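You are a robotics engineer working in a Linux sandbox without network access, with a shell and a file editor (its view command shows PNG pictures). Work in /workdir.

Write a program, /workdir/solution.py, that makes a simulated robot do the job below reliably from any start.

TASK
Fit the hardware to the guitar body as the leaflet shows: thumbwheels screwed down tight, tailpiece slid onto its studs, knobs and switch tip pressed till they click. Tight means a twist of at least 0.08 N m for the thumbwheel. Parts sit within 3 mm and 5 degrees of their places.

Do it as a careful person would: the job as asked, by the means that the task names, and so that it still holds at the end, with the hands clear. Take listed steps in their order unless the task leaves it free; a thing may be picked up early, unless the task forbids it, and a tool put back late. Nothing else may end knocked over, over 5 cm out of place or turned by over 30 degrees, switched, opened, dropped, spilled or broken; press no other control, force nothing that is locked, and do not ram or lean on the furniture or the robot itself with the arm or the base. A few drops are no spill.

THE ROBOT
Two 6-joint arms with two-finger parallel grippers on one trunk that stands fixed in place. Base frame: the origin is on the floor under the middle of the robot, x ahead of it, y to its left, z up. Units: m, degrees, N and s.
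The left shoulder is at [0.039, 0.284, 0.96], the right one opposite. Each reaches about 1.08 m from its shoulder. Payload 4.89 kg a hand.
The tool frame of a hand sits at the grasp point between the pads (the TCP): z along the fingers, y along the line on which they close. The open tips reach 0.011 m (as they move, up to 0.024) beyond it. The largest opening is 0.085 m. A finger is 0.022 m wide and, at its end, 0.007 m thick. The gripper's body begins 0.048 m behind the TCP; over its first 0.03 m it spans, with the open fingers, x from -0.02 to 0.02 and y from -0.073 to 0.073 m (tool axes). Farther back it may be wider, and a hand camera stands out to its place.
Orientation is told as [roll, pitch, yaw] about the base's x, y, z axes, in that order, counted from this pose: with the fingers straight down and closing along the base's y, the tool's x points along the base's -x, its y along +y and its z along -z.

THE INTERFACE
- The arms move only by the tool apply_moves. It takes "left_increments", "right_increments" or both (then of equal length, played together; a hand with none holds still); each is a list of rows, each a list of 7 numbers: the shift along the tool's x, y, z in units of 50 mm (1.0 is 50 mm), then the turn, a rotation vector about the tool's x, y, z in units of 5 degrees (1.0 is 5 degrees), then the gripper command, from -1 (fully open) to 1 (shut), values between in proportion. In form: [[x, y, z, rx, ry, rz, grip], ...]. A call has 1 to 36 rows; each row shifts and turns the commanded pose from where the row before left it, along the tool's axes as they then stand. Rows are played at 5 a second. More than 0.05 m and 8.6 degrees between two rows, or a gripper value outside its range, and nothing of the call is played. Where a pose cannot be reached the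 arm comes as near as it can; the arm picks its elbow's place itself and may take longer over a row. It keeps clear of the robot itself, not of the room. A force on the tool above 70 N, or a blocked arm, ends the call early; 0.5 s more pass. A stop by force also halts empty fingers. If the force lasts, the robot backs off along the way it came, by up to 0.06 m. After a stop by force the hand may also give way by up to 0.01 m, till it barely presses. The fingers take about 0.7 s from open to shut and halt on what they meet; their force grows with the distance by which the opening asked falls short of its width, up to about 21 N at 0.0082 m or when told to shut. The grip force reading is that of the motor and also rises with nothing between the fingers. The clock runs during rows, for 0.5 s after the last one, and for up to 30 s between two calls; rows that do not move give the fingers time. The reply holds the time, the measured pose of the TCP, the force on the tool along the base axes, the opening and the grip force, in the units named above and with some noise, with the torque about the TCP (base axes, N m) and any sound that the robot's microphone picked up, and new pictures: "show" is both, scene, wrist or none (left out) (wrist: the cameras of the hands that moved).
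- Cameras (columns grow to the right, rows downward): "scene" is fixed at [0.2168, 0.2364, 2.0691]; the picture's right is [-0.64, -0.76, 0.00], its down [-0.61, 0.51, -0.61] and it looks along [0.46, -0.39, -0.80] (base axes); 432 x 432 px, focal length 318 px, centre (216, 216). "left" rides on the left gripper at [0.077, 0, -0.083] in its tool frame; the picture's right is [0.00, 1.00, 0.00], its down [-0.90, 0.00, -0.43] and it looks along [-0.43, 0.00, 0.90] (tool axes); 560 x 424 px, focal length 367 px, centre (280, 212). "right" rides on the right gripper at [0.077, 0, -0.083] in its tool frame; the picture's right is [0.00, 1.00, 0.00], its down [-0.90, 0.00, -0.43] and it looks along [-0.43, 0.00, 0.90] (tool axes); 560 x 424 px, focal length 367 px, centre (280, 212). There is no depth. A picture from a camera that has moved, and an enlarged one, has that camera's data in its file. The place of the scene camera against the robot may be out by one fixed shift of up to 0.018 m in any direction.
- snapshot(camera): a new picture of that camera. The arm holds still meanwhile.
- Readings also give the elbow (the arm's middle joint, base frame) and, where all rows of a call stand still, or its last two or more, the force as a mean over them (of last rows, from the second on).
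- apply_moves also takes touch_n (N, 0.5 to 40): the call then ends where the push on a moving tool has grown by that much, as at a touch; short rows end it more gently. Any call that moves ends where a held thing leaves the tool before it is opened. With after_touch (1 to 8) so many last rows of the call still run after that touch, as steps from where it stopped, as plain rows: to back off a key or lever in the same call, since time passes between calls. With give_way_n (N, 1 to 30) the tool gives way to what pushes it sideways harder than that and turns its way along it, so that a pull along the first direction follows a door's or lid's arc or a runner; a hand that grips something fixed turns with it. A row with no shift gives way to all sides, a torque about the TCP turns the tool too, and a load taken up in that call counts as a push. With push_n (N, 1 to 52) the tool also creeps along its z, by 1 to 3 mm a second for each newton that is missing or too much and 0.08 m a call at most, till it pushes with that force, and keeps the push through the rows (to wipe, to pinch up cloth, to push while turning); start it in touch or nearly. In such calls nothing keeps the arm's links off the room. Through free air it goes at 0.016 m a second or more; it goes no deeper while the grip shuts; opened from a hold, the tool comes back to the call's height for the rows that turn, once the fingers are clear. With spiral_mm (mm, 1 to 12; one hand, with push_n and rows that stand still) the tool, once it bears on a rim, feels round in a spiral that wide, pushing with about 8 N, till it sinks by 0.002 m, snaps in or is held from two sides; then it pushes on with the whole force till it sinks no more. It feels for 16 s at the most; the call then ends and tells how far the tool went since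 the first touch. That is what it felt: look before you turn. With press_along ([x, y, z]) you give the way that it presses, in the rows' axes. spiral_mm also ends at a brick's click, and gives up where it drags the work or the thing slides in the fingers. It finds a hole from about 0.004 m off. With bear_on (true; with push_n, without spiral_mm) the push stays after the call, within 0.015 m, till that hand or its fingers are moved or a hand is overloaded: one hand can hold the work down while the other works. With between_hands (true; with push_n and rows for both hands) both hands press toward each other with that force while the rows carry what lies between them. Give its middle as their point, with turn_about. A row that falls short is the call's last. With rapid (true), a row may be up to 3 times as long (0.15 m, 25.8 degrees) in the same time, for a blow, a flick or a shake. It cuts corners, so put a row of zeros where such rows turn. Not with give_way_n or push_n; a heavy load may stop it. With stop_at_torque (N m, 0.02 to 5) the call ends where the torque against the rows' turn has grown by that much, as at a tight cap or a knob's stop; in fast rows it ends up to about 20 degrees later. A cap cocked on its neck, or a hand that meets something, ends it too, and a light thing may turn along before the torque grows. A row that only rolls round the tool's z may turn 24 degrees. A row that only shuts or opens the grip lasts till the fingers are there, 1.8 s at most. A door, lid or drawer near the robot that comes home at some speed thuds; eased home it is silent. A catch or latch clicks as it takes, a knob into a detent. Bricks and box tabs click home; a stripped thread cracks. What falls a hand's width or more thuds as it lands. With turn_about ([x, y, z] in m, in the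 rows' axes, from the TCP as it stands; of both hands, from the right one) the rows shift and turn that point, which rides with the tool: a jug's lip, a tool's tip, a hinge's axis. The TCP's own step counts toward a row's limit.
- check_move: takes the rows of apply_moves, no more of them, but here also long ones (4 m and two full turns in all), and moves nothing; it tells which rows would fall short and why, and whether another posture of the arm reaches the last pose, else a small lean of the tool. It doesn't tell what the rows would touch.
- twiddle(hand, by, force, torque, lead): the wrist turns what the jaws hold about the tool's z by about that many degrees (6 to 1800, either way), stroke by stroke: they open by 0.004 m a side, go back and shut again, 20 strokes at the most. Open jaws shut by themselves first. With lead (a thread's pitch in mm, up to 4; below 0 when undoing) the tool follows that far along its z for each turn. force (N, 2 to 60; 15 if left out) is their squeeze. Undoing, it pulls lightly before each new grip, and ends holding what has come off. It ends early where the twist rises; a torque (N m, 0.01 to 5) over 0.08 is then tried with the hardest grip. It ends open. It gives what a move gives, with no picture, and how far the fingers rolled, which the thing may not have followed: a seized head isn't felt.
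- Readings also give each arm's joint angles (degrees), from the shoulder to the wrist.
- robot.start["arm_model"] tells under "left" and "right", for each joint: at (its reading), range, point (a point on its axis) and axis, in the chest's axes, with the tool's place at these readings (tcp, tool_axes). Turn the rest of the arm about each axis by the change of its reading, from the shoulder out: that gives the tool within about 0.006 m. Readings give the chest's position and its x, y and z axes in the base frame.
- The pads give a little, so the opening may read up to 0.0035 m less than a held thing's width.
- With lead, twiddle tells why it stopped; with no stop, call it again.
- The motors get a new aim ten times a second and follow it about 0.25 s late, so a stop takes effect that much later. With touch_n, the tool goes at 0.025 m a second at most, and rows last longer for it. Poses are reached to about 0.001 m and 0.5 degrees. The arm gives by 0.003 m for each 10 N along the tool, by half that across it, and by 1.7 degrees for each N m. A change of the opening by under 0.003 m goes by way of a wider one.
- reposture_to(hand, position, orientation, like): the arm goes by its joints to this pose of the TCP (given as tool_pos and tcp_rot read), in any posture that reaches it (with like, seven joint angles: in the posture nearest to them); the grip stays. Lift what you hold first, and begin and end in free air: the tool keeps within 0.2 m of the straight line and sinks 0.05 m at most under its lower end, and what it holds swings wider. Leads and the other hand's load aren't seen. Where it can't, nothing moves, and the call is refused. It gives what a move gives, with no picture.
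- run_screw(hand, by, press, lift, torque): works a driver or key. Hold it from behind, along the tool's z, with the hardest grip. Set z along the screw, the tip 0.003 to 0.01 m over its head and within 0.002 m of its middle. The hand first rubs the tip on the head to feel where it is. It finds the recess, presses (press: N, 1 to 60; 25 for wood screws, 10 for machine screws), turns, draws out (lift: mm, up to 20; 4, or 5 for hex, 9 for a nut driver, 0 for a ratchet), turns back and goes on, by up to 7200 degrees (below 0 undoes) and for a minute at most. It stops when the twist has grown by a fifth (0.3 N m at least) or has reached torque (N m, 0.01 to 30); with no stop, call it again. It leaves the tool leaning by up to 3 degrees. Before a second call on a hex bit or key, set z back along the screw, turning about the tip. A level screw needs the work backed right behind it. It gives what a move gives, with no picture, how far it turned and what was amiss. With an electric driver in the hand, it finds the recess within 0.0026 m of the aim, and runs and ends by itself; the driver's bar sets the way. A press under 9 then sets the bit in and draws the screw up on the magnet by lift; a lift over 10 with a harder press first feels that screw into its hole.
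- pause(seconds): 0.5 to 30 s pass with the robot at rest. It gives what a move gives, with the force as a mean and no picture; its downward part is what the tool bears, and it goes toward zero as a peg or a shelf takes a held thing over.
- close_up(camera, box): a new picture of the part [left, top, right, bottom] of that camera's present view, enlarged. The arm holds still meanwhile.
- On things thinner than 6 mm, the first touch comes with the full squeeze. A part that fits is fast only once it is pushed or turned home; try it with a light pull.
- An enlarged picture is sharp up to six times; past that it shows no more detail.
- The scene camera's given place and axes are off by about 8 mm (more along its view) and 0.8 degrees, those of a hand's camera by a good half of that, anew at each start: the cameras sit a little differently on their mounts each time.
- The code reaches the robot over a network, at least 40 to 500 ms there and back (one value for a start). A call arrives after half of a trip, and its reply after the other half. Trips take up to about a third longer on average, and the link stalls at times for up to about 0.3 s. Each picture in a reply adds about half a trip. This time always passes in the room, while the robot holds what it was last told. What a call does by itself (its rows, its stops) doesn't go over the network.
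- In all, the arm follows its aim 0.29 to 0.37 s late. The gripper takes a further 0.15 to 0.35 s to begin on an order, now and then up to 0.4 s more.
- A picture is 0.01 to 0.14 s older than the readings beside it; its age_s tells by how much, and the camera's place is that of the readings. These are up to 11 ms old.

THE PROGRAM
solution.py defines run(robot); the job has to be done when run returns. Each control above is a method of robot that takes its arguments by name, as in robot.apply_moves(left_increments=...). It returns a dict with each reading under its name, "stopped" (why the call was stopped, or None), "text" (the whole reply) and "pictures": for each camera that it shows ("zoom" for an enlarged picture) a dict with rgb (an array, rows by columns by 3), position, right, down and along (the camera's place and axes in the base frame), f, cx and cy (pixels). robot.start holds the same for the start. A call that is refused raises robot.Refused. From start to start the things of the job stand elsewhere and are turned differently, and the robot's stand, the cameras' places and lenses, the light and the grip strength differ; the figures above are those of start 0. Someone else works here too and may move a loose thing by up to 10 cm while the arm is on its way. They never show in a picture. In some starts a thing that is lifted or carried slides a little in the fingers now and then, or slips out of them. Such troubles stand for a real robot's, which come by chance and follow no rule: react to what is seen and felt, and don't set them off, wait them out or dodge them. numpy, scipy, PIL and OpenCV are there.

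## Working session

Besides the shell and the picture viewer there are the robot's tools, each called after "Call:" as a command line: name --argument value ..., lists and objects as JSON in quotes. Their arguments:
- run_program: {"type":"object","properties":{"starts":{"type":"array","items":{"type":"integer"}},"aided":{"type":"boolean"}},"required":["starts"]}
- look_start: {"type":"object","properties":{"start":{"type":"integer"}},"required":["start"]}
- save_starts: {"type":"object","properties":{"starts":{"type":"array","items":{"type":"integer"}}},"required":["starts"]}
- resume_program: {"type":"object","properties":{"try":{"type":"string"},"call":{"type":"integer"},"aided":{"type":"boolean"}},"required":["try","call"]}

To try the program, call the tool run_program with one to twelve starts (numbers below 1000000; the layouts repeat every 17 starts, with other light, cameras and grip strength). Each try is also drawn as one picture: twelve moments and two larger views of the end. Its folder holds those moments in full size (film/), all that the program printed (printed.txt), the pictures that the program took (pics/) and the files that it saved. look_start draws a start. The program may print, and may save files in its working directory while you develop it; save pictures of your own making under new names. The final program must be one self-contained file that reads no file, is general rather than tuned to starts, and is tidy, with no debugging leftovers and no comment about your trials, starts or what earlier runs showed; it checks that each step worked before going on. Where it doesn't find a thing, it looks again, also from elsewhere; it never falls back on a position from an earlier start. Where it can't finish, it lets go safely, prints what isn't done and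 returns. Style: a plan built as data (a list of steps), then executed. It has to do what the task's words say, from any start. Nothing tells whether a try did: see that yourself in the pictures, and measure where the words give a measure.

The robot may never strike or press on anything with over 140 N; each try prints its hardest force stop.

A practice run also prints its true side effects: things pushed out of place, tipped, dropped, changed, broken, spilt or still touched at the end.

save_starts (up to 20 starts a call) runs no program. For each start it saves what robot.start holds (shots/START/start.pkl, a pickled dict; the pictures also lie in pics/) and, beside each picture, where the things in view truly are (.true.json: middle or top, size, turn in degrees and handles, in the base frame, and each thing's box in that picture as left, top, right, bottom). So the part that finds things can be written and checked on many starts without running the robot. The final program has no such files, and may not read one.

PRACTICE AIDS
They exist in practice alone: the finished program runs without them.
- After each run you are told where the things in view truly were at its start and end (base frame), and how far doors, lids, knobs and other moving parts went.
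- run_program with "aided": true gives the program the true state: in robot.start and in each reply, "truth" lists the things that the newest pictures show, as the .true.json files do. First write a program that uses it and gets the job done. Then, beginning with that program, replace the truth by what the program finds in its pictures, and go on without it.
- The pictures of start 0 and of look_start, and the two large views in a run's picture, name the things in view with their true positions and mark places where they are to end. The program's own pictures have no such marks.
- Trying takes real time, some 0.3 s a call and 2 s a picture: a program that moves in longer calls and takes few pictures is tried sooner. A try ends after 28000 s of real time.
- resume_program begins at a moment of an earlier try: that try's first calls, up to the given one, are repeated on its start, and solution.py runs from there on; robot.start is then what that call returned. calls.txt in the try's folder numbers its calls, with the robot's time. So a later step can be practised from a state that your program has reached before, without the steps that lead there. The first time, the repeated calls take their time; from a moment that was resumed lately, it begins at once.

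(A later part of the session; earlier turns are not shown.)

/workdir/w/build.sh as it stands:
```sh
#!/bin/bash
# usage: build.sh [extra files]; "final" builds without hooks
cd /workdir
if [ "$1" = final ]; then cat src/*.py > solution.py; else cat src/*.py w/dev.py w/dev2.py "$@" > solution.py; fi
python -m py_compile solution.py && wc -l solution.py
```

View /workdir/w/f1.png

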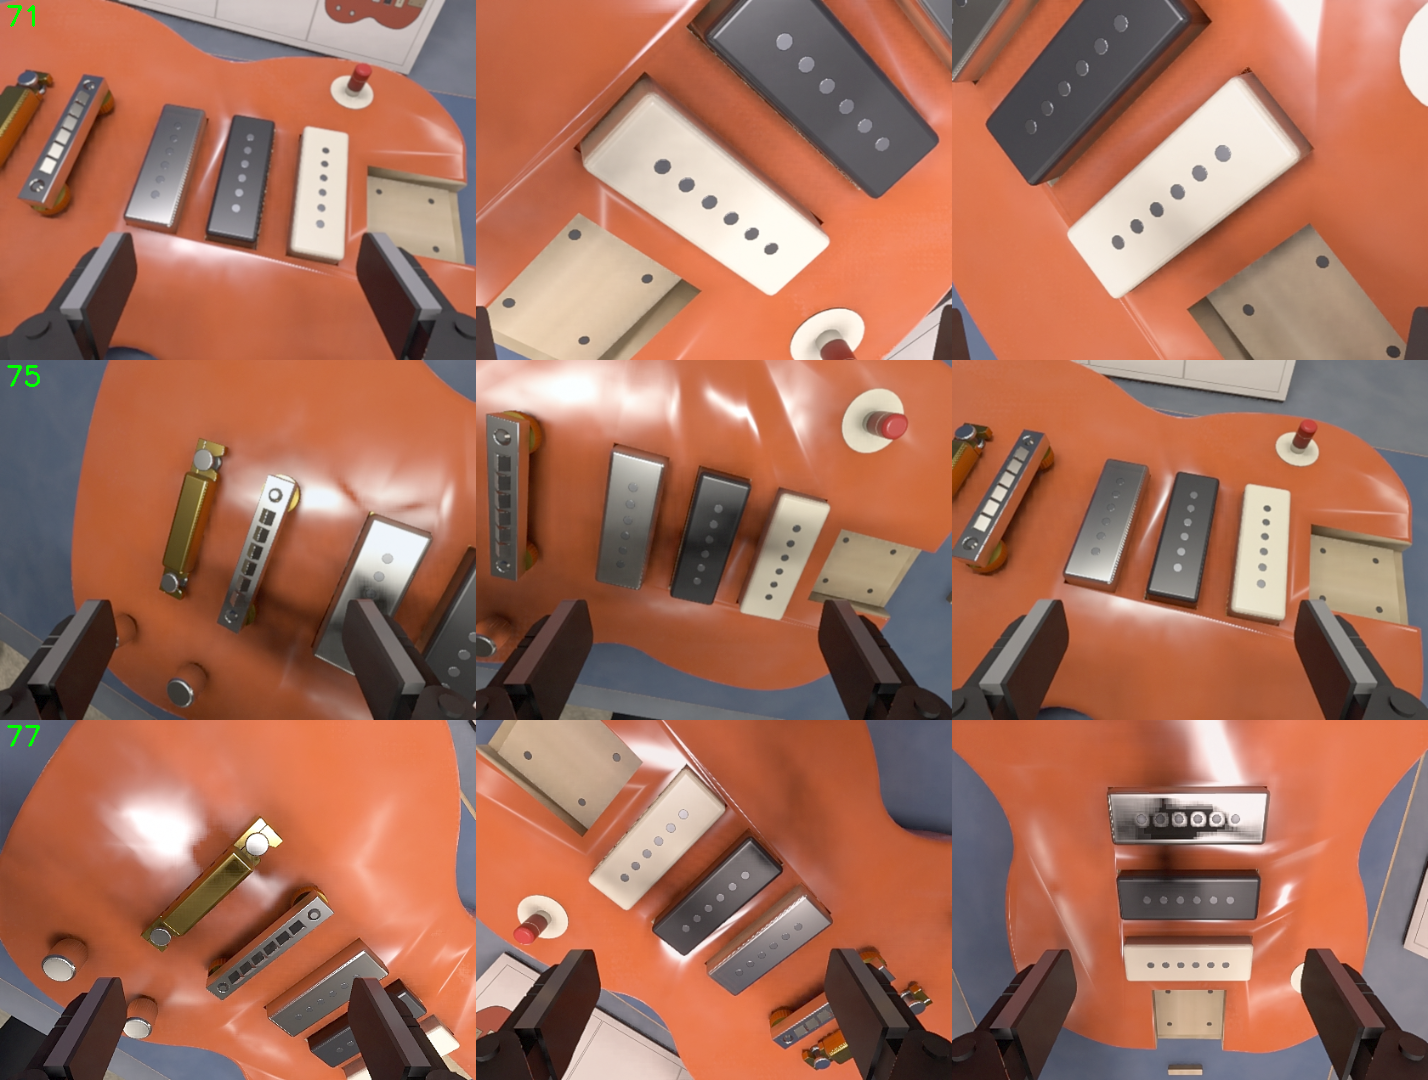

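```bash
cd /workdir && w/build.sh final && cat solution.py | sed -n 1,520p
```

```text
1908 solution.py
"""Fit the hardware to the guitar body in the order that the leaflet shows.

Every thing is found by fitting a model of its edges to pictures from the hand
cameras.  A part is gripped, turned upright and regripped where needed, brought
to its place, put in by feel, and checked by eye before the next step begins.

Lengths are in metres; the outlines of things are given in millimetres.
A pose is a 4 x 4 matrix in the base frame.
"""
from contextlib import suppress
from dataclasses import dataclass, field
from functools import lru_cache
from itertools import chain, permutations, product, zip_longest

import cv2
import numpy as np
from numpy.lib.stride_tricks import sliding_window_view
from scipy.spatial import ConvexHull, cKDTree
from scipy.spatial.transform import Rotation

MM = 1e-3
X, Y, Z = np.eye(3)
inv = np.linalg.inv
norm = np.linalg.norm


class Trouble(Exception):
    """A step did not go as it should."""


class Stuck(Exception):
    """There is no way to go on."""


# ---------------------------------------------------------------- geometry

def unit(v):
    v = np.asarray(v, float)
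    return v / np.maximum(norm(v, axis=-1, keepdims=True), 1e-12)


def dot(a, b):
    return (a * b).sum(-1)


def angle(a, b):
    return np.degrees(np.arccos(np.clip(dot(unit(a), unit(b)), -1, 1)))


def frame(axes=np.eye(3), origin=(0, 0, 0)):
    pose = np.eye(4)
    pose[:3, :3], pose[:3, 3] = axes, origin
    return pose


def shift(*origin):
    return frame(origin=np.ravel(origin))


def twist(motion):
    """The pose that turns by motion[:3] (a rotation vector) and shifts by motion[3:]."""
    return frame(cv2.Rodrigues(np.array(motion[:3], float))[0], motion[3:])


def turn(axis, degrees):
    return twist([*unit(axis) * np.radians(degrees), 0, 0, 0])


def turn_about(point, axis, degrees):
    return shift(point) @ turn(axis, degrees) @ shift(-point)


def rotvec(pose):
    return Rotation.from_matrix(pose[..., :3, :3]).as_rotvec()


def apply(pose, points):
    """Points moved by a pose, or by each of a stack of poses."""
    moved = np.atleast_2d(points) @ pose[..., :3, :3].swapaxes(-1, -2) + pose[..., None, :3, 3]
    return moved[..., 0, :] if np.ndim(points) == 1 else moved


def ring(radius, z, x=0, y=0, count=32):
    a = np.arange(count) * 2 * np.pi / count
    return np.c_[x + radius * np.cos(a), y + radius * np.sin(a), np.full(count, z)]


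def rect(width, length, z, x=0, y=0):
    return np.array([[x + a * width / 2, y + b * length / 2, z] for a, b in ((1, 1), (-1, 1), (-1, -1), (1, -1))])


def box(width, length, bottom, top, x=0, y=0):
    return np.vstack([rect(width, length, z, x, y) for z in (bottom, top)])


def lathe(profile, x=0, y=0, count=32):
    return np.vstack([ring(radius, z, x, y, count) for radius, z in profile])


def prism(outline, bottom, top):
    return np.array([[x, y, z] for z in (bottom, top) for x, y in outline], float)


def lattice(xs, ys, zs):
    return np.array(list(product(xs, ys, zs)), float)


class Shape:
    """Convex solids and flat markings, kept as points along their edges.

    A point of a long straight edge tells less about the shape: its salience is lower.
    Where the solids are only pieces of a seamless whole, the marks are its only edges."""

    def __init__(self, solids=(), marks=(), spacing=1.5, seamless=False):
        self.solids, self.planes, edges = [s * MM for s in solids], [], []
        for k, corners in enumerate(solids):
            hull = ConvexHull(corners)
            normals = hull.equations[:, :3]
            self.planes.append(np.unique(hull.equations.round(5), axis=0) * [1, 1, 1, MM])
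            for i, neighbours in enumerate(hull.neighbors):
                for opposite, j in enumerate(neighbours):
                    bend = normals[i] @ normals[j]
                    if j > i and bend < 0.9995 and not seamless:
                        a, b = corners[np.delete(hull.simplices[i], opposite)]
                        edges.append((a, b, normals[i], normals[j], bend > 0.9, k))
        for line in marks:
            facing = unit(np.cross(line[1] - line[0], line[2] - line[1]))
            edges += [(a, b, facing, facing, False, -1) for a, b in zip(line, np.roll(line, -1, 0))]
        rows = []
        for a, b, first, second, smooth, owner in edges:
            count = max(1, round(norm(b - a) / spacing))
            rows += [np.r_[(a + (b - a) * (i + 0.5) / count) * MM, unit(b - a), first, second,
                           smooth, owner, norm(b - a) / count, norm(b - a)] for i in range(count)]
        rows = np.array(rows)
        self.points, self.tangents, self.first, self.second = np.split(rows[:, :12], 4, 1)
        self.smooth, self.owner, self.length = rows[:, 12] > 0, rows[:, 13], rows[:, 14]
        self.salience = np.minimum(2 / np.sqrt(rows[:, 15]), 1)
        self.corners = np.vstack([*solids, *marks]) * MM

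    def hides(self, points, eye, owner=None, grow=0.0):
        """Which of the points lie behind a solid, as seen from the eye."""
        hidden = np.zeros(len(points), bool)
        for k, planes in enumerate(self.planes):
            near = points @ planes[:, :3].T + planes[:, 3] - grow
            far = planes[:, :3] @ eye + planes[:, 3] - grow
            with np.errstate(divide="ignore", invalid="ignore"):
                crossing = near / (near - far)
            enter = np.where(near > 0, np.where(far < near, crossing, np.inf), 0).max(1)
            leave = np.where((far > 0) & (far > near), crossing, 1).min(1)
            hidden |= (enter < leave) if owner is None else (enter < leave) & (owner != k)
        return hidden

    def visible(self, eye):
        """The indices of the edge points that show; a smooth edge shows only as an outline."""
        sight = unit(eye - self.points)
        a, b = dot(sight, self.first) > 0, dot(sight, self.second) > 0
        i = np.flatnonzero(np.where(self.smooth, a != b, a | b))
        return i[~self.hides(self.points[i] + sight[i] * 0.3 * MM, eye, self.owner[i], -0.1 * MM)]


# ------------------------------------------------------------------ models
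# The guitar's frame: origin on its top in the middle cavity, x toward the neck.

POSTS = ((-110, -37), (-110, 37))
STUDS = ((-160, -41), (-160, 41))
POTS = ((-127, -105), (-192, -98))
SWITCH = (68, 90)
CAVITIES = (-48, 0, 48)
HOLLOW_Z, BOARD_Z, TABLE_Z, TABLE_FRONT = -14, -42, -56, -264
FLANKS = ([(-267, -44), (-262, -75), (-248, -112), (-235, -127), (-217, -140), (-192, -150), (-165, -153), (-140, -151),
           (-117, -145), (-96, -135), (-60, -110), (-38, -104), (8, -121), (40, -127), (72, -127), (97, -121),
           (112, -112), (124, -99), (139, -75), (146, -55), (147, -44)],
          [(-266, 44), (-261, 72), (-252, 103), (-237, 125), (-210, 145), (-182, 153), (-158, 154), (-140, 152),
           (-121, 146), (-96, 135), (-60, 113), (-35, 104), (16, 120), (58, 128), (84, 128), (108, 121),
           (124, 111), (135, 100), (148, 78), (152, 60), (150, 44)])


def guitar_fittings():
    solids = []
    for x, y in POSTS:
        solids += [lathe(p, x, y, 24) for p in ([(5.9, 0), (5.9, 3.8)], [(2.8, 3.8), (2.8, 20.7), (1.8, 21.7)])]
    for x, y in STUDS:
        solids += [lathe(p, x, y, 24) for p in ([(7, 0), (7, 1.9), (6, 2.9)], [(3, 2.9), (3, 10.8)],
                                                [(6.3, 10.8), (6.3, 12.8), (5.8, 13.3)])]
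    solids += [lathe([(2.9, 3.1), (2.9, 13.5), (1.7, 14.7)], x, y, 24) for x, y in POTS]
    solids += [lathe(p, *SWITCH, 24) for p in ([(16.1, 0), (16.1, 1.2)], [(5.5, 1.2), (5.5, 7.1)],
                                               [(2, 7.1), (2, 16.4), (1, 17.4)])]
    return Shape(solids, [rect(31.6, 87.6, 0, x) for x in CAVITIES], 2)


def guitar_body():
    """The body, in convex pieces that leave the cavities and the neck's pocket hollow."""
    solids = [box(212, 89, BOARD_Z, HOLLOW_Z, 42), *(box(68, 17, BOARD_Z, 0, 114, y) for y in (-36.5, 36.5))]
    solids += [box(b - a, 89, BOARD_Z, 0, (a + b) / 2)
               for a, b in ((-267, -63.8), (-32.2, -15.8), (15.8, 32.2), (63.8, 80))]
    for flank, piece in product(FLANKS, (slice(0, 11), slice(10, 12), slice(11, None))):
        outline = flank[piece]
        solids.append(prism([*outline, (outline[0][0] - 0.2, flank[0][1]), (outline[-1][0], flank[0][1])], BOARD_Z, 0))
    rim = prism([*FLANKS[0], *FLANKS[1][::-1]], BOARD_Z, 0).reshape(2, -1, 3)
    hollows = [rect(31.4, 87.4, HOLLOW_Z, x) for x in CAVITIES] + [rect(67.5, 55.6, z, 114) for z in (HOLLOW_Z, 0)]
    return Shape(solids, [*rim, *hollows], 4, seamless=True)


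def kit_board():
    rests = [box(8, 38, BOARD_Z, BOARD_Z + 7, x, -6) for x in (223, 273)]
    pegs = [lathe([(6, BOARD_Z), (6, BOARD_Z + 8)], x, -180, 16) for x in (213, 283)]
    return Shape([box(789, 372, TABLE_Z, BOARD_Z, -52, -28.5), *rests, *pegs], [rect(782, 365, BOARD_Z, -52, -28.5)], 4)


FITTINGS, BODY, BOARD = guitar_fittings(), guitar_body(), kit_board()
TABLE = Shape(marks=[rect(1600, 1000, TABLE_Z, -50, TABLE_FRONT + 500)], spacing=20)
LEAFLET = Shape([np.vstack([rect(640, 170, TABLE_Z, -70, 250), rect(640, 60, 215, -70, 305)])], spacing=50)


class Kind:
    """A sort of part.  Its origin is the middle of the block that the fingers may hold;
    z is up and y is its length.  yaws are the turns about z that leave it the same;
    enough is the evidence that it takes to believe that one is there."""

    def __init__(self, name, block, enough, solids, marks, yaws):
        down = np.array([0, 0, block[2] / 2])
        self.shape = Shape([s - down for s in solids], [m - down for m in marks], 1.5 if block[1] > 30 else 1)
        self.name, self.half, self.enough, self.yaws = name, np.array(block) * MM / 2, enough, yaws
        self.round = len(yaws) > 2
        self.radius = norm(self.shape.corners, axis=1).max()


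def tailpiece_solids():
    solids = [np.vstack([rect(13.3, 59, 0), box(16.8, 62.4, 1.7, 13.3), rect(13.4, 59, 15)])]
    for end in (-1, 1):
        for outline in ([(-8.8, 31), (-8.8, 52), (-3.6, 52), (-3.6, 31)],
                        [(-3.6, 52), (8.8, 52), (8.8, 46.7), (5, 44.6), (-3.6, 44.6)],
                        [(-3.6, 31), (8.8, 31), (8.8, 35.3), (5, 37.4), (-3.6, 37.4)]):
            solids.append(prism([(x, end * y) for x, y in outline], 2.2, 7.5))
    return solids


STRINGS, SADDLE = np.arange(-25, 26, 10), 3.1
ANY_YAW = tuple(range(0, 360, 15))
WHEEL = Kind("thumbwheel", (21, 21, 7), 24, [lathe([(10.6, 0), (10.6, 7)])],
             [ring(3.4, 7), ring(3.4, 0)[::-1]], ANY_YAW)
BRIDGE = Kind("bridge", (14.8, 88, 10), 36,
              [box(14.6, 91.6, 0, 10)]
              + [np.vstack([rect(7.6, 7.8, 10, 0, y), lattice([0], (y - 3.9, y + 3.9), [10 + SADDLE])])
                 for y in STRINGS],
              [r for y in (-37, 37) for r in (ring(3.7, 10, 0, y, 20), ring(3.7, 0, 0, y, 20)[::-1])], (0, 180))
TAILPIECE = Kind("tailpiece", (18, 62, 15), 34, tailpiece_solids(),
                 [apply(turn(Y, -90), ring(1.85, 8.4, 6.2, y, 10)) for y in STRINGS], (0,))
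PICKUP = Kind("pickup", (30, 82, 26), 34,
              [np.vstack([rect(26.2, 82.2, 0), rect(30, 86, 3), rect(28.9, 84.9, 24.9), rect(25.6, 81.6, 26.3)])],
              [ring(2.6, 26.3, 0, y, 12) for y in STRINGS], (0, 180))
KNOB = Kind("knob", (21, 21, 19.3), 22, [lathe([(10.5, 0), (10.5, 17.7), (8.4, 19.3)])], [ring(4.2, 0)[::-1]], ANY_YAW)
TIP = Kind("switch tip", (12, 12, 18), 18, [lathe([(6, 0), (6, 16.2), (4, 18)])], [ring(3, 0)[::-1]], ANY_YAW)


# -------------------------------------------------------------------- hand

CAMERA = np.array([0.077, 0, -0.083])
SIGHT = unit([-0.43, 0, 0.9])
WIDE = 0.085


def tip_depth(opening):
    """How far the fingertips reach beyond the TCP."""
    return np.interp(opening / MM, (21, 30, 50, 70, 85), (24, 23.5, 21, 16.5, 11)) * MM


def in_pad(x, z, inset=0.0):
    """Whether points, given across the finger and from its tip, lie on the rounded pad."""
    return np.hypot(np.maximum(np.abs(x) - 6 * MM, 0), np.maximum(z + 5 * MM, 0)) <= 5.05 * MM - inset


PAD = lattice(np.arange(-11, 11.1, 0.5), [0], np.arange(-37, 0.1, 0.5)) * MM
PAD = PAD[in_pad(PAD[:, 0], PAD[:, 2])]


@lru_cache(None)
def finger_points(opening, held):
    """Points on the ends of both fingers, all the way from an opening to the width held (mm)."""
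    outline = [(0, 0), (3, 0), (6, 0), (8.5, -0.7), (10.3, -2.5)] + [(11, -z) for z in range(5, 38, 4)]
    pad = [(side * x, y, z) for x, z in outline for side in (1, -1)
           for y in np.linspace(held / 2, opening / 2 + 7, 5)]
    back = lattice((-8, -3, 3, 8), [opening / 2 + 12.5], range(-39, -6, 4))
    one = np.vstack([pad, back]) * MM + tip_depth(held * MM) * Z
    return np.vstack([one, one * [1, -1, 1]])


@lru_cache(None)
def hand_points(opening):
    """Points on the rest of the hand and the wrist, at an opening (mm)."""
    y, tip = opening / 2, tip_depth(opening * MM) / MM
    link = [(y - 2, tip - 38), (y + 16, tip - 38), (y + 32, tip - 47), (y / 2 + 57, tip - 72), (69, tip - 98)]
    points = [(x, side * y, z) for y, z in link for x in (-17, -6, 6, 17) for side in (1, -1)]
    points = np.vstack([points, lattice((-20, 0, 20), range(-30, 31, 15), [-48]),
                        lathe([(40, z) for z in range(-290, -100, 17)], count=16),
                        lattice((-56, -43), (-18, -6, 6, 18), (-124, -105, -86)),
                        [(x, y, z) for x, z in ((53, -115), (68, -97), (82, -91), (95, -85), (105, -108))
                         for y in (-16, -5, 5, 16)]])
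    return points * MM


def hand_outlines(opening):
    """The convex pieces of the fingers, which hide things from the hand's own camera."""
    y, tip = opening / MM / 2, tip_depth(opening) / MM
    link = [lattice((-17, 17), (y - 3, y + 17), [tip - 38]), lattice((-17, 17), (y - 3, y + 33), (tip - 47, -65))]
    pieces = [lattice((-11, 11), (y, y + 7), (tip, tip - 38)), lattice((-8, 8), (y + 7, y + 13), (tip - 7, tip - 40)),
              np.vstack(link)]
    return [piece * [1, side, 1] * MM for piece in pieces for side in (1, -1)]


# ----------------------------------------------------------------- fitting

def structure(image):
    """The products of an image's slopes, summed over its colours."""
    gx, gy = (cv2.Sobel(image, -1, *order, scale=0.15) for order in ((1, 0), (0, 1)))
    return np.dstack([dot(gx, gx), dot(gx, gy), dot(gy, gy)])


class View:
    """A picture, the hand camera that took it, and the tool's pose at the time."""

    def __init__(self, picture, camera, tool, opening):
        self.rgb, self.focal, self.camera, self.tool = picture["rgb"], picture["f"], camera, tool
        self.centre = np.array([picture["cx"], picture["cy"]]) - 0.5
        u, _, v = np.linalg.svd(np.transpose([picture[k] for k in ("right", "down", "along")]))
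        self.given = frame(u @ v, apply(tool, CAMERA))
        self.free = np.ones(self.rgb.shape[:2], np.uint8)
        for piece in hand_outlines(opening):
            cv2.fillConvexPoly(self.free, self.outline(apply(tool, piece)), 0)
        self.free = cv2.erode(self.free, np.ones((5, 5)), iterations=1 if camera.calibrated else 10)
        self.log = np.log(cv2.GaussianBlur(self.rgb.astype(np.float32), (0, 0), 1.2) + 15)
        self.tensor = structure(self.log) * self.free[..., None]

    @property
    def pose(self):
        return self.given @ self.camera.mount

    @property
    def eye(self):
        return self.pose[:3, 3]

    def project(self, points):
        local = apply(inv(self.pose), points)
        return local[..., :2] / np.maximum(local[..., 2:], MM) * self.focal + self.centre

    def outline(self, points):
        """The corners of the part of the picture that these points span."""
        return cv2.convexHull(self.project(points).clip(-1e4, 1e4).round().astype(np.int32))

    def sample(self, image, pixels):
        """The image's values at these pixels (rows by columns by 2); zero outside."""
        return cv2.remap(image, pixels.astype(np.float32), None, cv2.INTER_LINEAR)

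    def shows(self, points):
        return self.sample(self.free, self.project(points)[None])[0] > 0


@dataclass
class Camera:
    """What has been learnt of a camera: how it sits on its mount, and its colour cast."""
    mount: np.ndarray = field(default_factory=frame)
    calibrated: bool = False
    tint: np.ndarray = 0.0


class Edges:
    """The edges that a picture has across each visible point of a shape's edges."""

    def __init__(self, view, shape, pose, reach, others=()):
        self.local = inv(view.pose) @ pose
        i = shape.visible(inv(self.local)[:3, 3])
        if len(i):
            i = i[view.shows(apply(pose, shape.points[i]))]
        for other, at in others:
            i = i[~other.hides(apply(inv(at) @ pose, shape.points[i]), apply(inv(at), view.eye), grow=-0.3 * MM)]
        self.found = len(i) > 2
        if not self.found:
            return
        self.points = points = apply(self.local, shape.points[i])
        tangents = shape.tangents[i] @ self.local[:3, :3].T
        flat = points[:, :2] / points[:, 2:]
        along = tangents[:, :2] - flat * tangents[:, 2:]
        across = unit(along[:, ::-1] * [1, -1])
        self.weight = norm(along, axis=1) * shape.length[i] * shape.salience[i]
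        self.normals = np.c_[across, -dot(across, flat)]
        self.pixel = np.median(points[:, 2]) / view.focal
        span = int(reach / self.pixel) + 4
        steps = np.arange(-span, span + 1)
        pixels = (flat * view.focal + view.centre)[:, None] + steps[:, None] * across[:, None]
        xx, xy, yy = np.moveaxis(view.sample(view.tensor, pixels), -1, 0)
        a, b = across[:, :1], across[:, 1:]
        energy = np.maximum(xx * a * a + 2 * xy * a * b + yy * b * b, 0)
        askew = np.maximum(xx + yy - energy, 0)
        slope = np.sqrt(energy)
        before, here, after = slope[:, :-2], slope[:, 1:-1], slope[:, 2:]
        peak = (here > before) & (here >= after)
        fraction = np.where(peak, 0.5 * (before - after) / np.minimum(before - 2 * here + after, -1e-9), 0)
        self.strength = peak * (np.maximum(energy - 6 * askew, 0) / (energy + 0.03 ** 2))[:, 1:-1]
        self.offsets = (steps[1:-1] + fraction) * points[:, 2:] / view.focal

    def rates(self, axes):
        """How the points move across their edges as the shape turns and shifts in these axes (camera frame)."""
        normals, arms = self.normals @ axes[:3, :3], (self.points - axes[:3, 3]) @ axes[:3, :3]
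        return np.c_[np.cross(arms, normals), normals]

    def matches(self, moved, blur):
        variance = blur ** 2 + (0.4 * self.pixel) ** 2
        return self.strength * np.exp(-(self.offsets - moved) ** 2 / (2 * variance)), variance


def align(terms, blur):
    """The motion that brings the model's edges onto the pictures'.  terms: (edges, rates)."""
    size = terms[0][1].shape[1]
    motion = np.zeros(size)
    for spread in (1, 1, 1, 0.7, 0.7, 0.7):
        stiffness, pull = np.eye(size) * 1e3, np.zeros(size)
        for edges, rates in terms:
            match, variance = edges.matches((rates @ motion)[:, None], blur * spread)
            weighted = rates.T * (edges.weight / (match.sum(1) + 0.25) / variance)
            stiffness += (weighted * match.sum(1)) @ rates
            pull += weighted @ dot(match, edges.offsets)
        motion = np.linalg.solve(stiffness, pull)
    return motion


FREE, LEVEL, FLAT, SLIDE = [0, 1, 2, 3, 4, 5], [2, 3, 4, 5], [2, 3, 4], [1, 3, 5]


def fit(views, shape, pose, blurs=(2, 1, 0.5, 0.3), free=FREE, axes=np.eye(3), calibrate=False, others=()):
    """Refine a pose.  free lists which of the turns about and shifts along the axes may change;
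    with calibrate, the mounts of the cameras are refined too."""
    cameras = list({id(v.camera): v.camera for v in views}.values()) if calibrate else []
    for blur in np.array(blurs) * MM:
        pivot, terms = frame(axes, pose[:3, 3]), []
        for view in views:
            edges = Edges(view, shape, pose, 3 * blur, others)
            if edges.found:
                mounts = [-edges.rates(frame()) * (camera is view.camera) for camera in cameras]
                terms.append((edges, np.hstack([edges.rates(inv(view.pose) @ pivot)[:, free], *mounts])))
        if not terms:
            break
        motion, step = align(terms, blur), np.zeros(6)
        step[free] = motion[:len(free)]
        pose = pivot @ twist(step) @ inv(pivot) @ pose
        for camera, change in zip(cameras, motion[len(free):].reshape(-1, 6)):
            camera.mount = camera.mount @ twist(change)
    return pose


def tally(views, shape, pose, others=(), blur=0.5):
    """How much of the shape's visible edges the pictures bear out, and how much is visible."""
    sums = np.zeros(2)
    for view in views:
        edges = Edges(view, shape, pose, 3 * blur * MM, others)
        if edges.found:
            sums += edges.matches(0, blur * MM)[0].max(1) @ edges.weight, edges.weight.sum()
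    return sums


def agreement(views, shape, pose, others=()):
    met, visible = tally(views, shape, pose, others)
    return met / max(visible, 1e-9)


def evidence(views, shape, pose, others=()):
    """How much more of the pictures a pose explains than chance would."""
    return tally(views, shape, pose, others) @ (1, -0.22) / len(views)


# ------------------------------------------------------------------ search

def plan_view(view, image, plane, shape, cell):
    """The image as it falls on a plane, in cells along the plane's x (rows) and y (columns)."""
    lens = np.array([[view.focal, 0, view.centre[0]], [0, view.focal, view.centre[1]], [0, 0, 1]])
    to_picture = lens @ (inv(view.pose) @ plane)[:3, [1, 0, 3]] * [cell, cell, 1]
    return cv2.warpPerspective(image, to_picture, shape[::-1], flags=cv2.INTER_LINEAR | cv2.WARP_INVERSE_MAP)


def find_guitar(views, height):
    """The pose at which the body's outline best covers the orange in the views, and how well it does."""
    cell, plane, size = 0.005, shift(0.1, -1.0, height), (300, 400)
    orange, seen = np.zeros(size, np.float32), np.zeros(size, np.float32)
    for view in views:
        red, green, blue = np.moveaxis(view.log, -1, 0)
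        vote = np.where((red - green > 0.55) & (red - blue > 0.7), 1, -0.5).astype(np.float32)
        orange += plan_view(view, vote * view.free, plane, size, cell)
        seen += plan_view(view, view.free.astype(np.float32), plane, size, cell)
    found = []
    for yaw in range(0, 360, 2):
        inside = np.zeros((125, 125), np.float32)
        for solid in BODY.solids:
            cells = np.rint(apply(turn(Z, yaw), solid)[:, 1::-1] / cell).astype(np.int32) + 62
            cv2.fillConvexPoly(inside, cv2.convexHull(cells), 1)
        pattern = 2 * inside - cv2.dilate(inside, np.ones((11, 11)))
        match = cv2.filter2D(orange / np.maximum(seen, 1), -1, pattern / inside.sum(), borderType=cv2.BORDER_CONSTANT)
        _, score, _, (column, row) = cv2.minMaxLoc(match)
        found.append((score, plane @ shift(row * cell, column * cell, 0) @ turn(Z, yaw)))
    return max(found, key=lambda candidate: candidate[0])[::-1]


def edge_layers(tensor, count):
    """How clearly there is an edge along each of so many directions of a picture."""
    xx, xy, yy = cv2.split(tensor)
    for k in range(count):
        a, b = float(-np.sin(k * np.pi / count)), float(np.cos(k * np.pi / count))
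        energy = np.maximum(xx * (a * a) + xy * (2 * a * b) + yy * (b * b), 0)
        yield np.maximum(energy - 4 * (xx + yy - energy), 0) / (energy + 0.04 ** 2)


def busyness(tensor):
    energy = tensor[..., 0] + tensor[..., 2]
    return energy / (energy + 0.06 ** 2)


def unexplained(view, relief, width):
    """The picture's free pixels, less the known parts and a band along each edge of table, board and guitar."""
    free, guitar = view.free.astype(np.float32), relief.guitar
    band = width * view.focal / (view.eye[2] - guitar[2, 3] + 0.04)
    for shape in (TABLE, BOARD, BODY, FITTINGS):
        i = shape.visible(apply(inv(guitar), view.eye))
```

```bash
cd /workdir && ls runs/024_start71 runs/024_start71/film; ls runs/024_start71/pics | tail -14; tail -20 runs/024_start71/printed.txt; sed -n 520,960p solution.py
```

```text
runs/024_start71:
calls.txt
film
film.png
pics
printed.txt
solution.py

runs/024_start71/film:
00_0s.png
01_43s.png
02_84s.png
03_119s.png
04_223s.png
05_339s.png
06_477s.png
07_661s.png
08_908s.png
09_1070s.png
10_1252s.png
11_1391s.png
648_left.json
648_left.png
650_left.json
650_left.png
652_left.json
652_left.png
654_left.json
654_left.png
657_zoom.json
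657_zoom.png
659_zoom.json
659_zoom.png
661_zoom.json
661_zoom.png
near thumbwheel: bears a twist of 0.16 N m
far thumbwheel: bears a twist of 0.18 N m
second knob: the knob has moved
second knob: the knob is not where it was
All the hardware is fitted.
        i = shape.visible(apply(inv(guitar), view.eye))
        ends = [shape.points[i] + end * MM * shape.tangents[i] * shape.length[i, None] for end in (-0.5, 0.5)]
        lines = view.project(apply(guitar, np.stack(ends, 1))).clip(-1e4, 1e4).astype(np.int32)
        cv2.polylines(free, list(lines), False, 0, int(band * (2 if shape is BODY else 1)))
    for part in relief.parts:
        outline = view.outline(apply(part.pose, part.kind.shape.corners))
        cv2.polylines(cv2.fillConvexPoly(free, outline, 0), [outline], True, 0, int(band))
    return free


def novelty(views, earlier, relief, places):
    """How much shows at each place that the known things do not explain: edges,
    or, given earlier views from the same viewpoints, a change of colour."""
    total, seen, coarse = 0.1, 0.5, apply(inv(relief.guitar), places[1::3, 1::3])
    for view, old in zip_longest(views, earlier):
        pixels = view.project(places)
        hidden = BODY.hides(coarse.reshape(-1, 3), apply(inv(relief.guitar), view.eye)).reshape(coarse.shape[:2])
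        free = view.sample(unexplained(view, relief, (3 if old else 7) * MM), pixels)
        free = free * np.kron(~hidden, np.ones((3, 3)))
        if old:
            free *= old.sample(old.free, old.project(places))
            change = view.sample(view.log, pixels) - old.sample(old.log, old.project(places))
            change = norm(change - np.median(change[free > 0], 0), axis=-1)
            signal = change ** 2 / (change ** 2 + 0.3 ** 2)
        else:
            signal = view.sample(busyness(view.tensor), pixels)
        total, seen = total + signal * free, seen + free
    return np.minimum(total / seen / 0.6, 1)


def sites(views, earlier, relief, lost, empty):
    """Where the views show a long or a small thing that is not known yet.

    Returns two lists of poses, the likeliest first; a long thing lies along its pose's y.
    A thing is likelier near the point where one was lost; while none was, it is unlikely on the guitar.
    It is less likely at the points that were found empty."""
    guitar, cell, size = relief.guitar, 2 * MM, (609, 234)
    grid = np.dstack([*np.indices(size), np.zeros(size)]) * cell
    places = apply(guitar @ shift(-0.66, TABLE_FRONT * MM - 0.036, 0), grid)
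    places[..., 2] = cv2.medianBlur(relief.height[relief.cells(places)], 5) + 0.01
    if lost is None:
        likely = -0.25 * (relief.loose[relief.cells(places)] > guitar[2, 3] - MM)
    else:
        likely = 0.2 / (1 + (norm(places - lost, axis=-1) / 0.15) ** 2)
    for point in empty:
        likely -= 0.12 * (norm((places - point)[..., :2], axis=-1) < 0.02)
    busy = novelty(views, earlier, relief, places)
    busy[:, :19] = busy[:, -13:] = 0.1
    busy = cv2.morphologyEx(busy, cv2.MORPH_CLOSE, cv2.getStructuringElement(cv2.MORPH_ELLIPSE, (11, 11)))
    x, y = np.mgrid[-34:35, -34:35] * cell / MM
    found = []
    for outlines in (list(product([(42, 15, 6), (44, 5, 5)], range(0, 180, 6))), [((0, 0, 12), 0), ((0, 0, 8), 0)]):
        scores = []
        for (length, width, radius), yaw in outlines:
            c, s = np.cos(np.radians(yaw)), np.sin(np.radians(yaw))
            across, along = np.abs(c * x + s * y) - width, np.abs(c * y - s * x) - length
            reach = np.hypot(np.maximum(across, 0), np.maximum(along, 0)) - radius
            inside, outside = reach < 0, (reach > 4) & (reach < 13)
            pattern = inside / inside.sum() - outside / outside.sum()
            scores.append(cv2.filter2D(busy, -1, pattern, borderType=cv2.BORDER_CONSTANT))
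        best, which = np.max(scores, 0) + likely, np.argmax(scores, 0)
        peaks = np.argwhere((best == cv2.dilate(best, np.ones((13, 13)))) & (best > 0.36))
        found.append([shift(places[peak]) @ frame(guitar[:3, :3]) @ turn(Z, outlines[which[peak]][1])
                      for peak in sorted(map(tuple, peaks), key=lambda peak: -best[peak])])
    return found


class Patch:
    """The edges by direction, and the plain places, round a point of a view, in cells of a given size."""

    DIRECTIONS, REACH = 12, 14

    def __init__(self, view, free, centre, radius, cell):
        self.view, self.middle, self.half = view, view.project(centre), int(1.25 * radius / cell) + 8
        self.scale = cell * view.focal / apply(inv(view.pose), centre)[2]
        steps = np.arange(-self.half - self.REACH, self.half + self.REACH + 1)
        pixels = np.dstack(np.meshgrid(steps, steps)) * self.scale + self.middle
        tensor = structure(view.sample(cv2.GaussianBlur(view.log, (0, 0), 0.5 * self.scale), pixels))
        layers = np.array([*edge_layers(tensor, self.DIRECTIONS), 1 - busyness(tensor)])
        hidden = cv2.erode(view.sample(free, pixels), np.ones((3, 3))) < 1
        layers[:-1, hidden], layers[-1, hidden] = 0.3, 0.7
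        self.windows = sliding_window_view((layers * 255).astype(np.uint8), (2 * self.REACH + 1,) * 2, (1, 2))

    def cells(self, points):
        return (self.view.project(points) - self.middle) / self.scale

    def mean(self, layers, cells):
        """The mean of the layers at these cells, for every shift of them all."""
        x, y = np.moveaxis(np.rint(cells).astype(int).clip(-self.half, self.half) + self.half, -1, 0)
        return self.windows[layers, y, x].sum(1, np.uint16) / np.float32(255 * x.shape[1])

    def scores(self, shape, poses, shifts):
        """How well a shape matches at each of some similar poses, moved by each of the shifts."""
        i = shape.visible(apply(inv(poses[0]), self.view.eye))
        weights = np.cumsum(shape.length[i] * shape.salience[i])
        shown = weights[-1] / (shape.length @ shape.salience)
        i = i[np.searchsorted(weights, (np.arange(100) + 0.5) / 100 * weights[-1])]
        cells = self.cells(apply(poses, shape.points[i]))
        x, y = (self.cells(apply(poses[0], shape.points[i] + MM * shape.tangents[i])) - cells[0]).T
        edges = self.mean(np.rint(np.arctan2(y, x) / np.pi * self.DIRECTIONS).astype(int) % self.DIRECTIONS, cells)
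        corners = self.cells(apply(poses, shape.corners))
        hull = corners[:, cv2.convexHull(np.float32(corners[0]), returnPoints=False)[:, 0]]
        sides = np.roll(hull, -1, 1) - hull
        lengths = np.r_[0, np.cumsum(norm(sides[0], axis=1))]
        place = np.interp(np.arange(40) / 40 * lengths[-1], lengths, np.arange(len(lengths)))
        k = place.astype(int)
        outside = hull[:, k] + (place - k)[:, None] * sides[:, k] + 3.5 * unit(sides[:, k, ::-1] * [1, -1])
        score = (edges - 0.25) * shown + 0.3 * self.mean(-1, outside)
        moved = self.cells(poses[0, :3, 3] + shifts) - self.cells(poses[0, :3, 3])
        x, y = np.rint(moved).astype(int).clip(-self.REACH, self.REACH).T + self.REACH
        return score[:, y, x]


def postures(kind, site, step):
    """Groups of similar poses in which a part may lie at a site; step is the angle between those of a group."""
    if kind.round:
        lying = [turn(Z, yaw) @ turn(Y, 90) for yaw in range(0, 360, 20)]
        return [np.array([shift(site[:3, 3]) @ posture]) for posture in (frame(), turn(Y, 180), *lying)]
    leans = np.array([turn(Z, yaw * step) @ turn(X, pitch * 2 * step)
                      for yaw, pitch in product((0, -1, 1, -2, 2), repeat=2)])
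    return [site @ leans @ turn(Z, end) @ turn(Y, roll)
            for end in (0, 180)[:3 - len(kind.yaws)] for roll in range(0, 360, 5 * step)]


def rough_poses(views, kind, site, relief):
    """Poses near which a part may rest within 2 cm of a site: from a coarse search, then a fine one."""
    masks = [unexplained(view, relief, 3 * MM) for view in views]
    underside = kind.shape.points[np.linspace(0, len(kind.shape.points) - 1, 60).astype(int)]
    best = []
    for cell, step in ((1.5 * MM, 6), (MM, 3)):
        patches = [Patch(view, free, site[:3, 3], kind.radius, cell) for view, free in zip(views, masks)]
        across, heights = lattice(*[np.arange(-8, 9)] * 2, [0]) * 1.4 * cell, np.arange(-6, 7) * 1.6 * cell
        shifts = (across[:, None] + heights[:, None] * Z).reshape(-1, 3)
        found = []
        for poses in postures(kind, site, step):
            score = sum(patch.scores(kind.shape, poses, shifts) for patch in patches) / len(patches)
            gap = relief.gap(apply(poses, underside)[:, None] + across[:, None], relief.inner)[..., None] + heights
            score -= np.maximum(-8 * (gap + cell), 2 * (gap - 3 * cell)).clip(0, 0.1).reshape(score.shape)
            i, j = np.unravel_index(score.argmax(), score.shape)
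            found.append((score[i, j], shift(shifts[j]) @ poses[i]))
        found = [pose for _, pose in sorted(found, key=lambda candidate: -candidate[0])]
        best += found[:4]
        length = found[0][:3, 1]
        side = unit(np.cross(length, Z + 1e-3 * X))
        site = frame(np.c_[side, length, np.cross(side, length)], found[0][:3, 3])
    return best


def difference(kind, first, second):
    """How far apart two poses of a part are, in metres and in degrees."""
    if kind.round:
        tilt = angle(first[:3, 2], second[:3, 2])
        turned = min(tilt, 180 - tilt) if kind is WHEEL else tilt
    else:
        turned = min(np.degrees(norm(rotvec(inv(first) @ second @ turn(Z, yaw)))) for yaw in kind.yaws)
    return norm(first[:3, 3] - second[:3, 3]), turned


def look_alikes(kind):
    """The changes of pose after which a part looks much the same."""
    if kind.round:
        return [turn(axis, degrees) for axis, degrees in ((Y, 180), (Y, 90), (Y, -90), (X, 90), (X, -90))]
    rolls = [turn(Z, end) @ turn(Y, roll) for end in (0, 180)[:3 - len(kind.yaws)] for roll in (0, 90, 180, 270)]
    slips = [shift(way * sign * MM) for way in (10 * Y, 3 * X, 3 * Z) for sign in (1, -1)]
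    return rolls[1:] + slips + [turn(Y, 14), turn(Y, -14)]


def best_pose(views, kind, guesses, others):
    """Fit the guesses and what looks like the best of them.  Returns the best pose,
    its evidence, and the share by which the best pose of another sort falls short of that."""
    def weigh(poses):
        fitted = [fit(views, kind.shape, pose, (2, 1.2, 0.7, 0.4), others=others) for pose in poses]
        return [(evidence(views, kind.shape, pose, others), pose) for pose in fitted]

    found, last = weigh(guesses), None
    for _ in range(4):
        weight, pose = max(found, key=lambda candidate: candidate[0])
        if last is not None and np.all(np.less(difference(kind, pose, last), (1.5 * MM, 8))):
            break
        found, last = found + weigh(pose @ change for change in look_alikes(kind)), pose
    rival = max([w for w, other in found if difference(kind, pose, other)[1] > 40], default=0)
    if kind is WHEEL and pose[2, 2] < 0:
        pose = pose @ turn(Y, 180)
    return pose, weight, 1 - rival / max(weight, 1)


def upper_face(kind, pose):
    """The direction, in a part's frame, of the face that is most nearly upward."""
    up = pose[2, :3]
    if kind.round and abs(up[2]) < 0.7:
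        return unit(up * [1, 1, 0])
    axis = np.abs(up).argmax()
    return np.eye(3)[axis] * np.sign(up[axis])


def settled(views, kind, pose, relief, others):
    """The pose set level, and onto what is under it, as far as the views allow."""
    up = pose[:3, :3] @ upper_face(kind, pose)
    level = turn_about(pose[:3, 3], np.cross(up, Z), angle(up, Z)) @ pose
    level = fit(views, kind.shape, level, (1, 0.5, 0.3), LEVEL, others=others)
    gap = relief.gap(apply(level, kind.shape.points), relief.inner)
    trials = [level]
    if abs(gap) < 2.5 * MM:
        trials.insert(0, fit(views, kind.shape, shift(-gap * Z) @ level, (1, 0.5, 0.3), FLAT, others=others))
    enough = 0.88 * evidence(views, kind.shape, pose, others)
    return next((trial for trial in trials if evidence(views, kind.shape, trial, others) > enough), pose)


def colours(views, kind, pose):
    """The colours (logarithms of red, green and blue) of a part's sides and top, one for each face in each view."""
    found = []
    for view, (axis, side) in product(views, ((0, 1), (0, -1), (1, 1), (1, -1), (2, 1))):
        points = lattice(*[np.linspace(-0.6, 0.6, 5)] * 3)
        points[:, axis] = side
        points = apply(pose, points * kind.half * 0.9)
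        if side * pose[:3, axis] @ unit(view.eye - points.mean(0)) > 0.25 and view.shows(points).all():
            found.append(np.median(view.sample(view.log, view.project(points)[None])[0], 0) - view.camera.tint)
    return np.reshape(found, (-1, 3))


# --------------------------------------------------------------------- arm

DOWN = frame(np.diag([-1.0, 1.0, -1.0]))


def between(start, end, step=0.04, degrees=8.0):
    """Poses along the straight way from one pose to another, without the first."""
    spin, way = rotvec(inv(start) @ end), end[:3, 3] - start[:3, 3]
    count = max(1, int(np.ceil(max(norm(way) / step, np.degrees(norm(spin)) / degrees))))
    return [shift(way * s) @ start @ twist([*spin * s, 0, 0, 0]) for s in np.arange(1, count + 1) / count]


class Arm:
    """One arm: its readings, its reach, its motion and its camera."""

    WRIST, FOREARM, ASIDE, STRETCH = 0.242, 0.1, 0.134, 0.80

    def __init__(self, robot, side):
        self.robot, self.side, self.sign = robot, side, 1 if side == "left" else -1
        self.base = np.add(robot.start["chest position"], robot.start["arm_model"][side]["point"][0])
        self.home = shift(0.48, 0.5 * self.sign, 1.03) @ DOWN
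        self.camera, self.asked, self.load, self.clicks = Camera(), WIDE, None, 0
        self.read(robot.start)

    def read(self, reply):
        side = self.side
        axes = Rotation.from_euler("xyz", reply[side + "_tcp_rot"], degrees=True).as_matrix()
        self.pose = frame(axes, reply[side + "_tool_pos"]) @ DOWN
        self.force, self.torque = np.array(reply[side + "_contact_force"]), np.array(reply[side + "_wrist_torque"])
        self.opening, self.stopped = reply[side + "_width"], reply["stopped"]
        sounds = [line for line in reply["text"].split("\n") if line.startswith("heard")]
        self.clicks += any("snap" in sound or "click" in sound for sound in sounds)

    @property
    def empty(self):
        """Whether the fingers have shut on nothing."""
        return self.opening < 3 * MM

    # Reach.

    def wrist_axes(self, wrist, fingers):
        """The elbow's axis, and the axis from the forearm to the wrist."""
        out = wrist - self.base
        pan = np.arctan2(out[..., 1], out[..., 0]) + self.sign * np.arcsin(
            self.ASIDE / np.maximum(norm(out[..., :2], axis=-1), self.ASIDE))
        hinge = np.stack([-np.sin(pan), np.cos(pan), 0 * pan], -1)
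        return hinge, unit(np.cross(fingers, hinge))

    def posture(self, poses):
        """The forearm's end, the wrist's roll and how near the wrist is to lining up with the elbow."""
        fingers = poses[..., :3, 2]
        wrist = poses[..., :3, 3] - self.WRIST * fingers
        hinge, ahead = self.wrist_axes(wrist, fingers)
        roll = np.arctan2(dot(ahead, poses[..., :3, 1]), -dot(ahead, poses[..., :3, 0]))
        return wrist - self.FOREARM * ahead + self.sign * self.ASIDE * hinge, roll, np.abs(dot(fingers, hinge))

    def reaches(self, poses, spare=0):
        """Which poses are within reach, with so many millimetres of stretch and degrees of roll to spare."""
        forearm, roll, lined_up = self.posture(np.asarray(poses))
        stretch = norm(forearm - self.base, axis=-1)
        return ((stretch < self.STRETCH - spare * MM) & (stretch > 0.3)
                & (np.abs(roll) < np.radians(168 - spare)) & (lined_up < 0.87))

    def effort(self, poses):
        """How far the wrist has to roll and lean to get to these poses."""
        rolls = self.posture(poses)[1] - self.posture(self.pose)[1]
        return 0.5 * np.abs(rolls) + angle(poses[:, :3, 2], self.pose[:3, 2]) / 100

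    def swing(self, start, end):
        """Poses from start to end that keep the wrist within its reach and its roll."""
        ends = np.array([start, end])
        wrists, rolls = ends[:, :3, 3] - self.WRIST * ends[:, :3, 2], self.posture(ends)[1]
        rows = max(norm(np.diff(wrists, axis=0)) / 0.04, norm(start[:3, 3] - end[:3, 3]) / 0.04,
                   np.hypot(np.degrees(np.ptp(rolls)), angle(*ends[:, :3, 2])) / 7.5, 1)
        poses = []
        for s in np.linspace(0, 1, int(np.ceil(rows)) + 1)[1:]:
            mix = np.array([1 - s, s])
            fingers, wrist, roll = unit(mix @ ends[:, :3, 2]), mix @ wrists, mix @ rolls
            ahead = self.wrist_axes(wrist, fingers)[1]
            x = -np.cos(roll) * ahead - np.sin(roll) * np.cross(fingers, ahead)
            origin = [*(wrist + self.WRIST * fingers)[:2], mix @ ends[:, 2, 3]]
            poses.append(frame(np.c_[x, np.cross(fingers, x), fingers], origin))
        return poses

    # Motion.

    def play(self, poses, openings=None, **options):
        """Follow the poses, one a row, counting from the measured pose.  Returns why it stopped early, or None.

        A load that has left the fingers is a trouble."""
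        rows, last = [], self.pose
        for pose, opening in zip(poses, openings or [self.asked] * len(poses)):
            for step in between(last, pose, 0.048, 8.5):
                move, last = inv(last) @ step, step
                grip = np.clip(1 - 2 * opening / WIDE, -1, 1)
                rows.append([float(v) for v in np.round([*move[:3, 3] / 0.05, *np.degrees(rotvec(move)) / 5, grip], 6)])
            self.asked = opening
        for first in range(0, len(rows), 36):
            self.read(self.robot.apply_moves(**{self.side + "_increments": rows[first:first + 36]}, **options))
            if self.load and self.empty:
                raise Trouble(f"the {self.load.part.kind.name} slipped out")
            if self.stopped:
                break
        return self.stopped

    def line(self, pose, step=0.04, **options):
        return self.play(between(self.pose, pose, step), **options)

    def move(self, way, step=0.04, **options):
        return self.line(shift(way) @ self.pose, step, **options)

    def feel_to(self, pose):
        """Go to a pose, stopping at a touch.  Returns whether the hand got there."""
        stopped = self.line(pose, touch_n=4)
        error = (pose - self.pose)[:3, 3]
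        if not stopped and norm(error) > 1.8 * MM:
            self.move(0.6 * error, touch_n=4)
        return norm((pose - self.pose)[:3, 3]) < 2.5 * MM

    def rest(self, rows=2, **options):
        return self.play([self.pose] * rows, **options)

    def open_to(self, opening):
        self.play([self.pose], [opening])

    def press(self, way, force, **options):
        """Creep along a way until the tool pushes with that force."""
        self.rest(3, push_n=force, press_along=[float(v) for v in way @ self.pose[:3, :3]], **options)

    def photograph(self, target=None, size=0.0):
        """A view from the hand's camera, enlarged to a field of this size round the target."""
        if target is None:
            picture = self.robot.snapshot(camera=self.side)["pictures"][self.side]
        else:
            whole = self.robot.start["pictures"][self.side]
            extent = np.array(whole["rgb"].shape[1::-1])
            local = apply(inv(self.pose), target) - CAMERA
            scale = whole["f"] / (local @ SIGHT)
            half = extent / 2 * np.clip(size * scale / extent[1], 1 / 6, 1)
            middle = np.array([local[1], local @ np.cross(SIGHT, Y)]) * scale + [whole["cx"], whole["cy"]]
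            middle = np.clip(middle, half, extent - half)
            corners = [float(v) for v in (*middle - half, *middle + half)]
            picture = self.robot.close_up(camera=self.side, box=corners)["pictures"]["zoom"]
        return View(picture, self.camera, self.pose, self.opening)


# ------------------------------------------------------------------ relief

class Relief:
    """The height of what stands on the table, on a grid of millimetres."""

    def __init__(self, guitar, parts):
        self.guitar, self.parts, self.corner = guitar, parts, guitar[:2, 3] - (0.5, 0.8)
        self.height = np.full((1000, 1600), guitar[2, 3] + TABLE_Z * MM, np.float32)
        for shape in (FITTINGS, BODY, BOARD, LEAFLET):
            self.add(shape, guitar)
        for part in parts:
            self.add(part.kind.shape, part.pose)
        self.inner = cv2.erode(self.height, np.ones((3, 3)))
        self.tight = cv2.dilate(self.height, cv2.getStructuringElement(cv2.MORPH_ELLIPSE, (3, 3)))
        self.loose = cv2.dilate(self.height, np.ones((11, 11)))
        self.wide = cv2.dilate(np.minimum(self.height, np.float32(guitar[2, 3] + 0.03)), np.ones((61, 61)))

    def add(self, shape, pose):
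        for corners, planes in zip(shape.solids, shape.planes):
            cells = self.cells(apply(pose, corners))
            window = tuple(slice(c.min(), c.max() + 1) for c in cells)
            x, y = (g * MM + c for g, c in zip(np.ogrid[window], self.corner))
            top, bottom = np.inf, -np.inf
            for a, b, c, d in planes @ inv(pose):
                level = -(a * x + b * y + d) / (c if abs(c) > 1e-6 else 1e-6)
                top, bottom = (np.minimum(top, level), bottom) if c > -1e-6 else (top, np.maximum(bottom, level))
            self.height[window] = np.maximum(self.height[window], np.where(top >= bottom, top, 0))

    def cells(self, points):
        return tuple(np.rint((points[..., k] - self.corner[k]) / MM).astype(int).clip(0, size - 1)
                     for k, size in enumerate(self.height.shape))

    def gaps(self, points, layer):
        """How high the points are over a layer of the relief."""
        return points[..., 2] - layer[self.cells(points)]

    def gap(self, points, layer):
        return self.gaps(points, layer).min(-1)

    def admits(self, arm, tools, opening, held, spare=0):
        """Which of the tool poses the arm reaches without touching anything."""
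        tools = np.reshape(tools, (-1, 4, 4))
        good = arm.reaches(tools, spare)
        opening, held = round(opening / MM), round(held / MM)
        for points, layer, margin in ((hand_points(opening), self.loose, 7 * MM),
                                      (finger_points(opening, held), self.tight, 1.2 * MM)):
            good[good] = self.gap(apply(tools[good], points), layer) > margin
        forearm = arm.posture(tools[good])[0][:, None] + np.vstack([ring(0.05, -0.04, count=12), [0, 0, -0.065]])
        good[good] = self.gap(forearm, self.loose) > 0.01
        return good


# ------------------------------------------------------------------ grasps

@dataclass
class Grasp:
    """The tool's pose in a part's frame, the width held, the opening on the way in, and how poor a hold it is.

    With a cant (degrees), the fingers come down rolled about the part's length, and it rolls to them as they shut."""
    tool: np.ndarray
    width: float
    opening: float
    cost: float = 0.0
    cant: float = 0.0

    @property
    def tip(self):
        return apply(self.tool, (tip_depth(self.width) - 3 * MM) * Z)

    @property
    def entry(self):
        return turn_about(self.tip, Y, self.cant) @ self.tool if self.cant else self.tool

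    def contact(self, pose):
        """The point between the fingertips and the line on which they close, on a part at this pose."""
```

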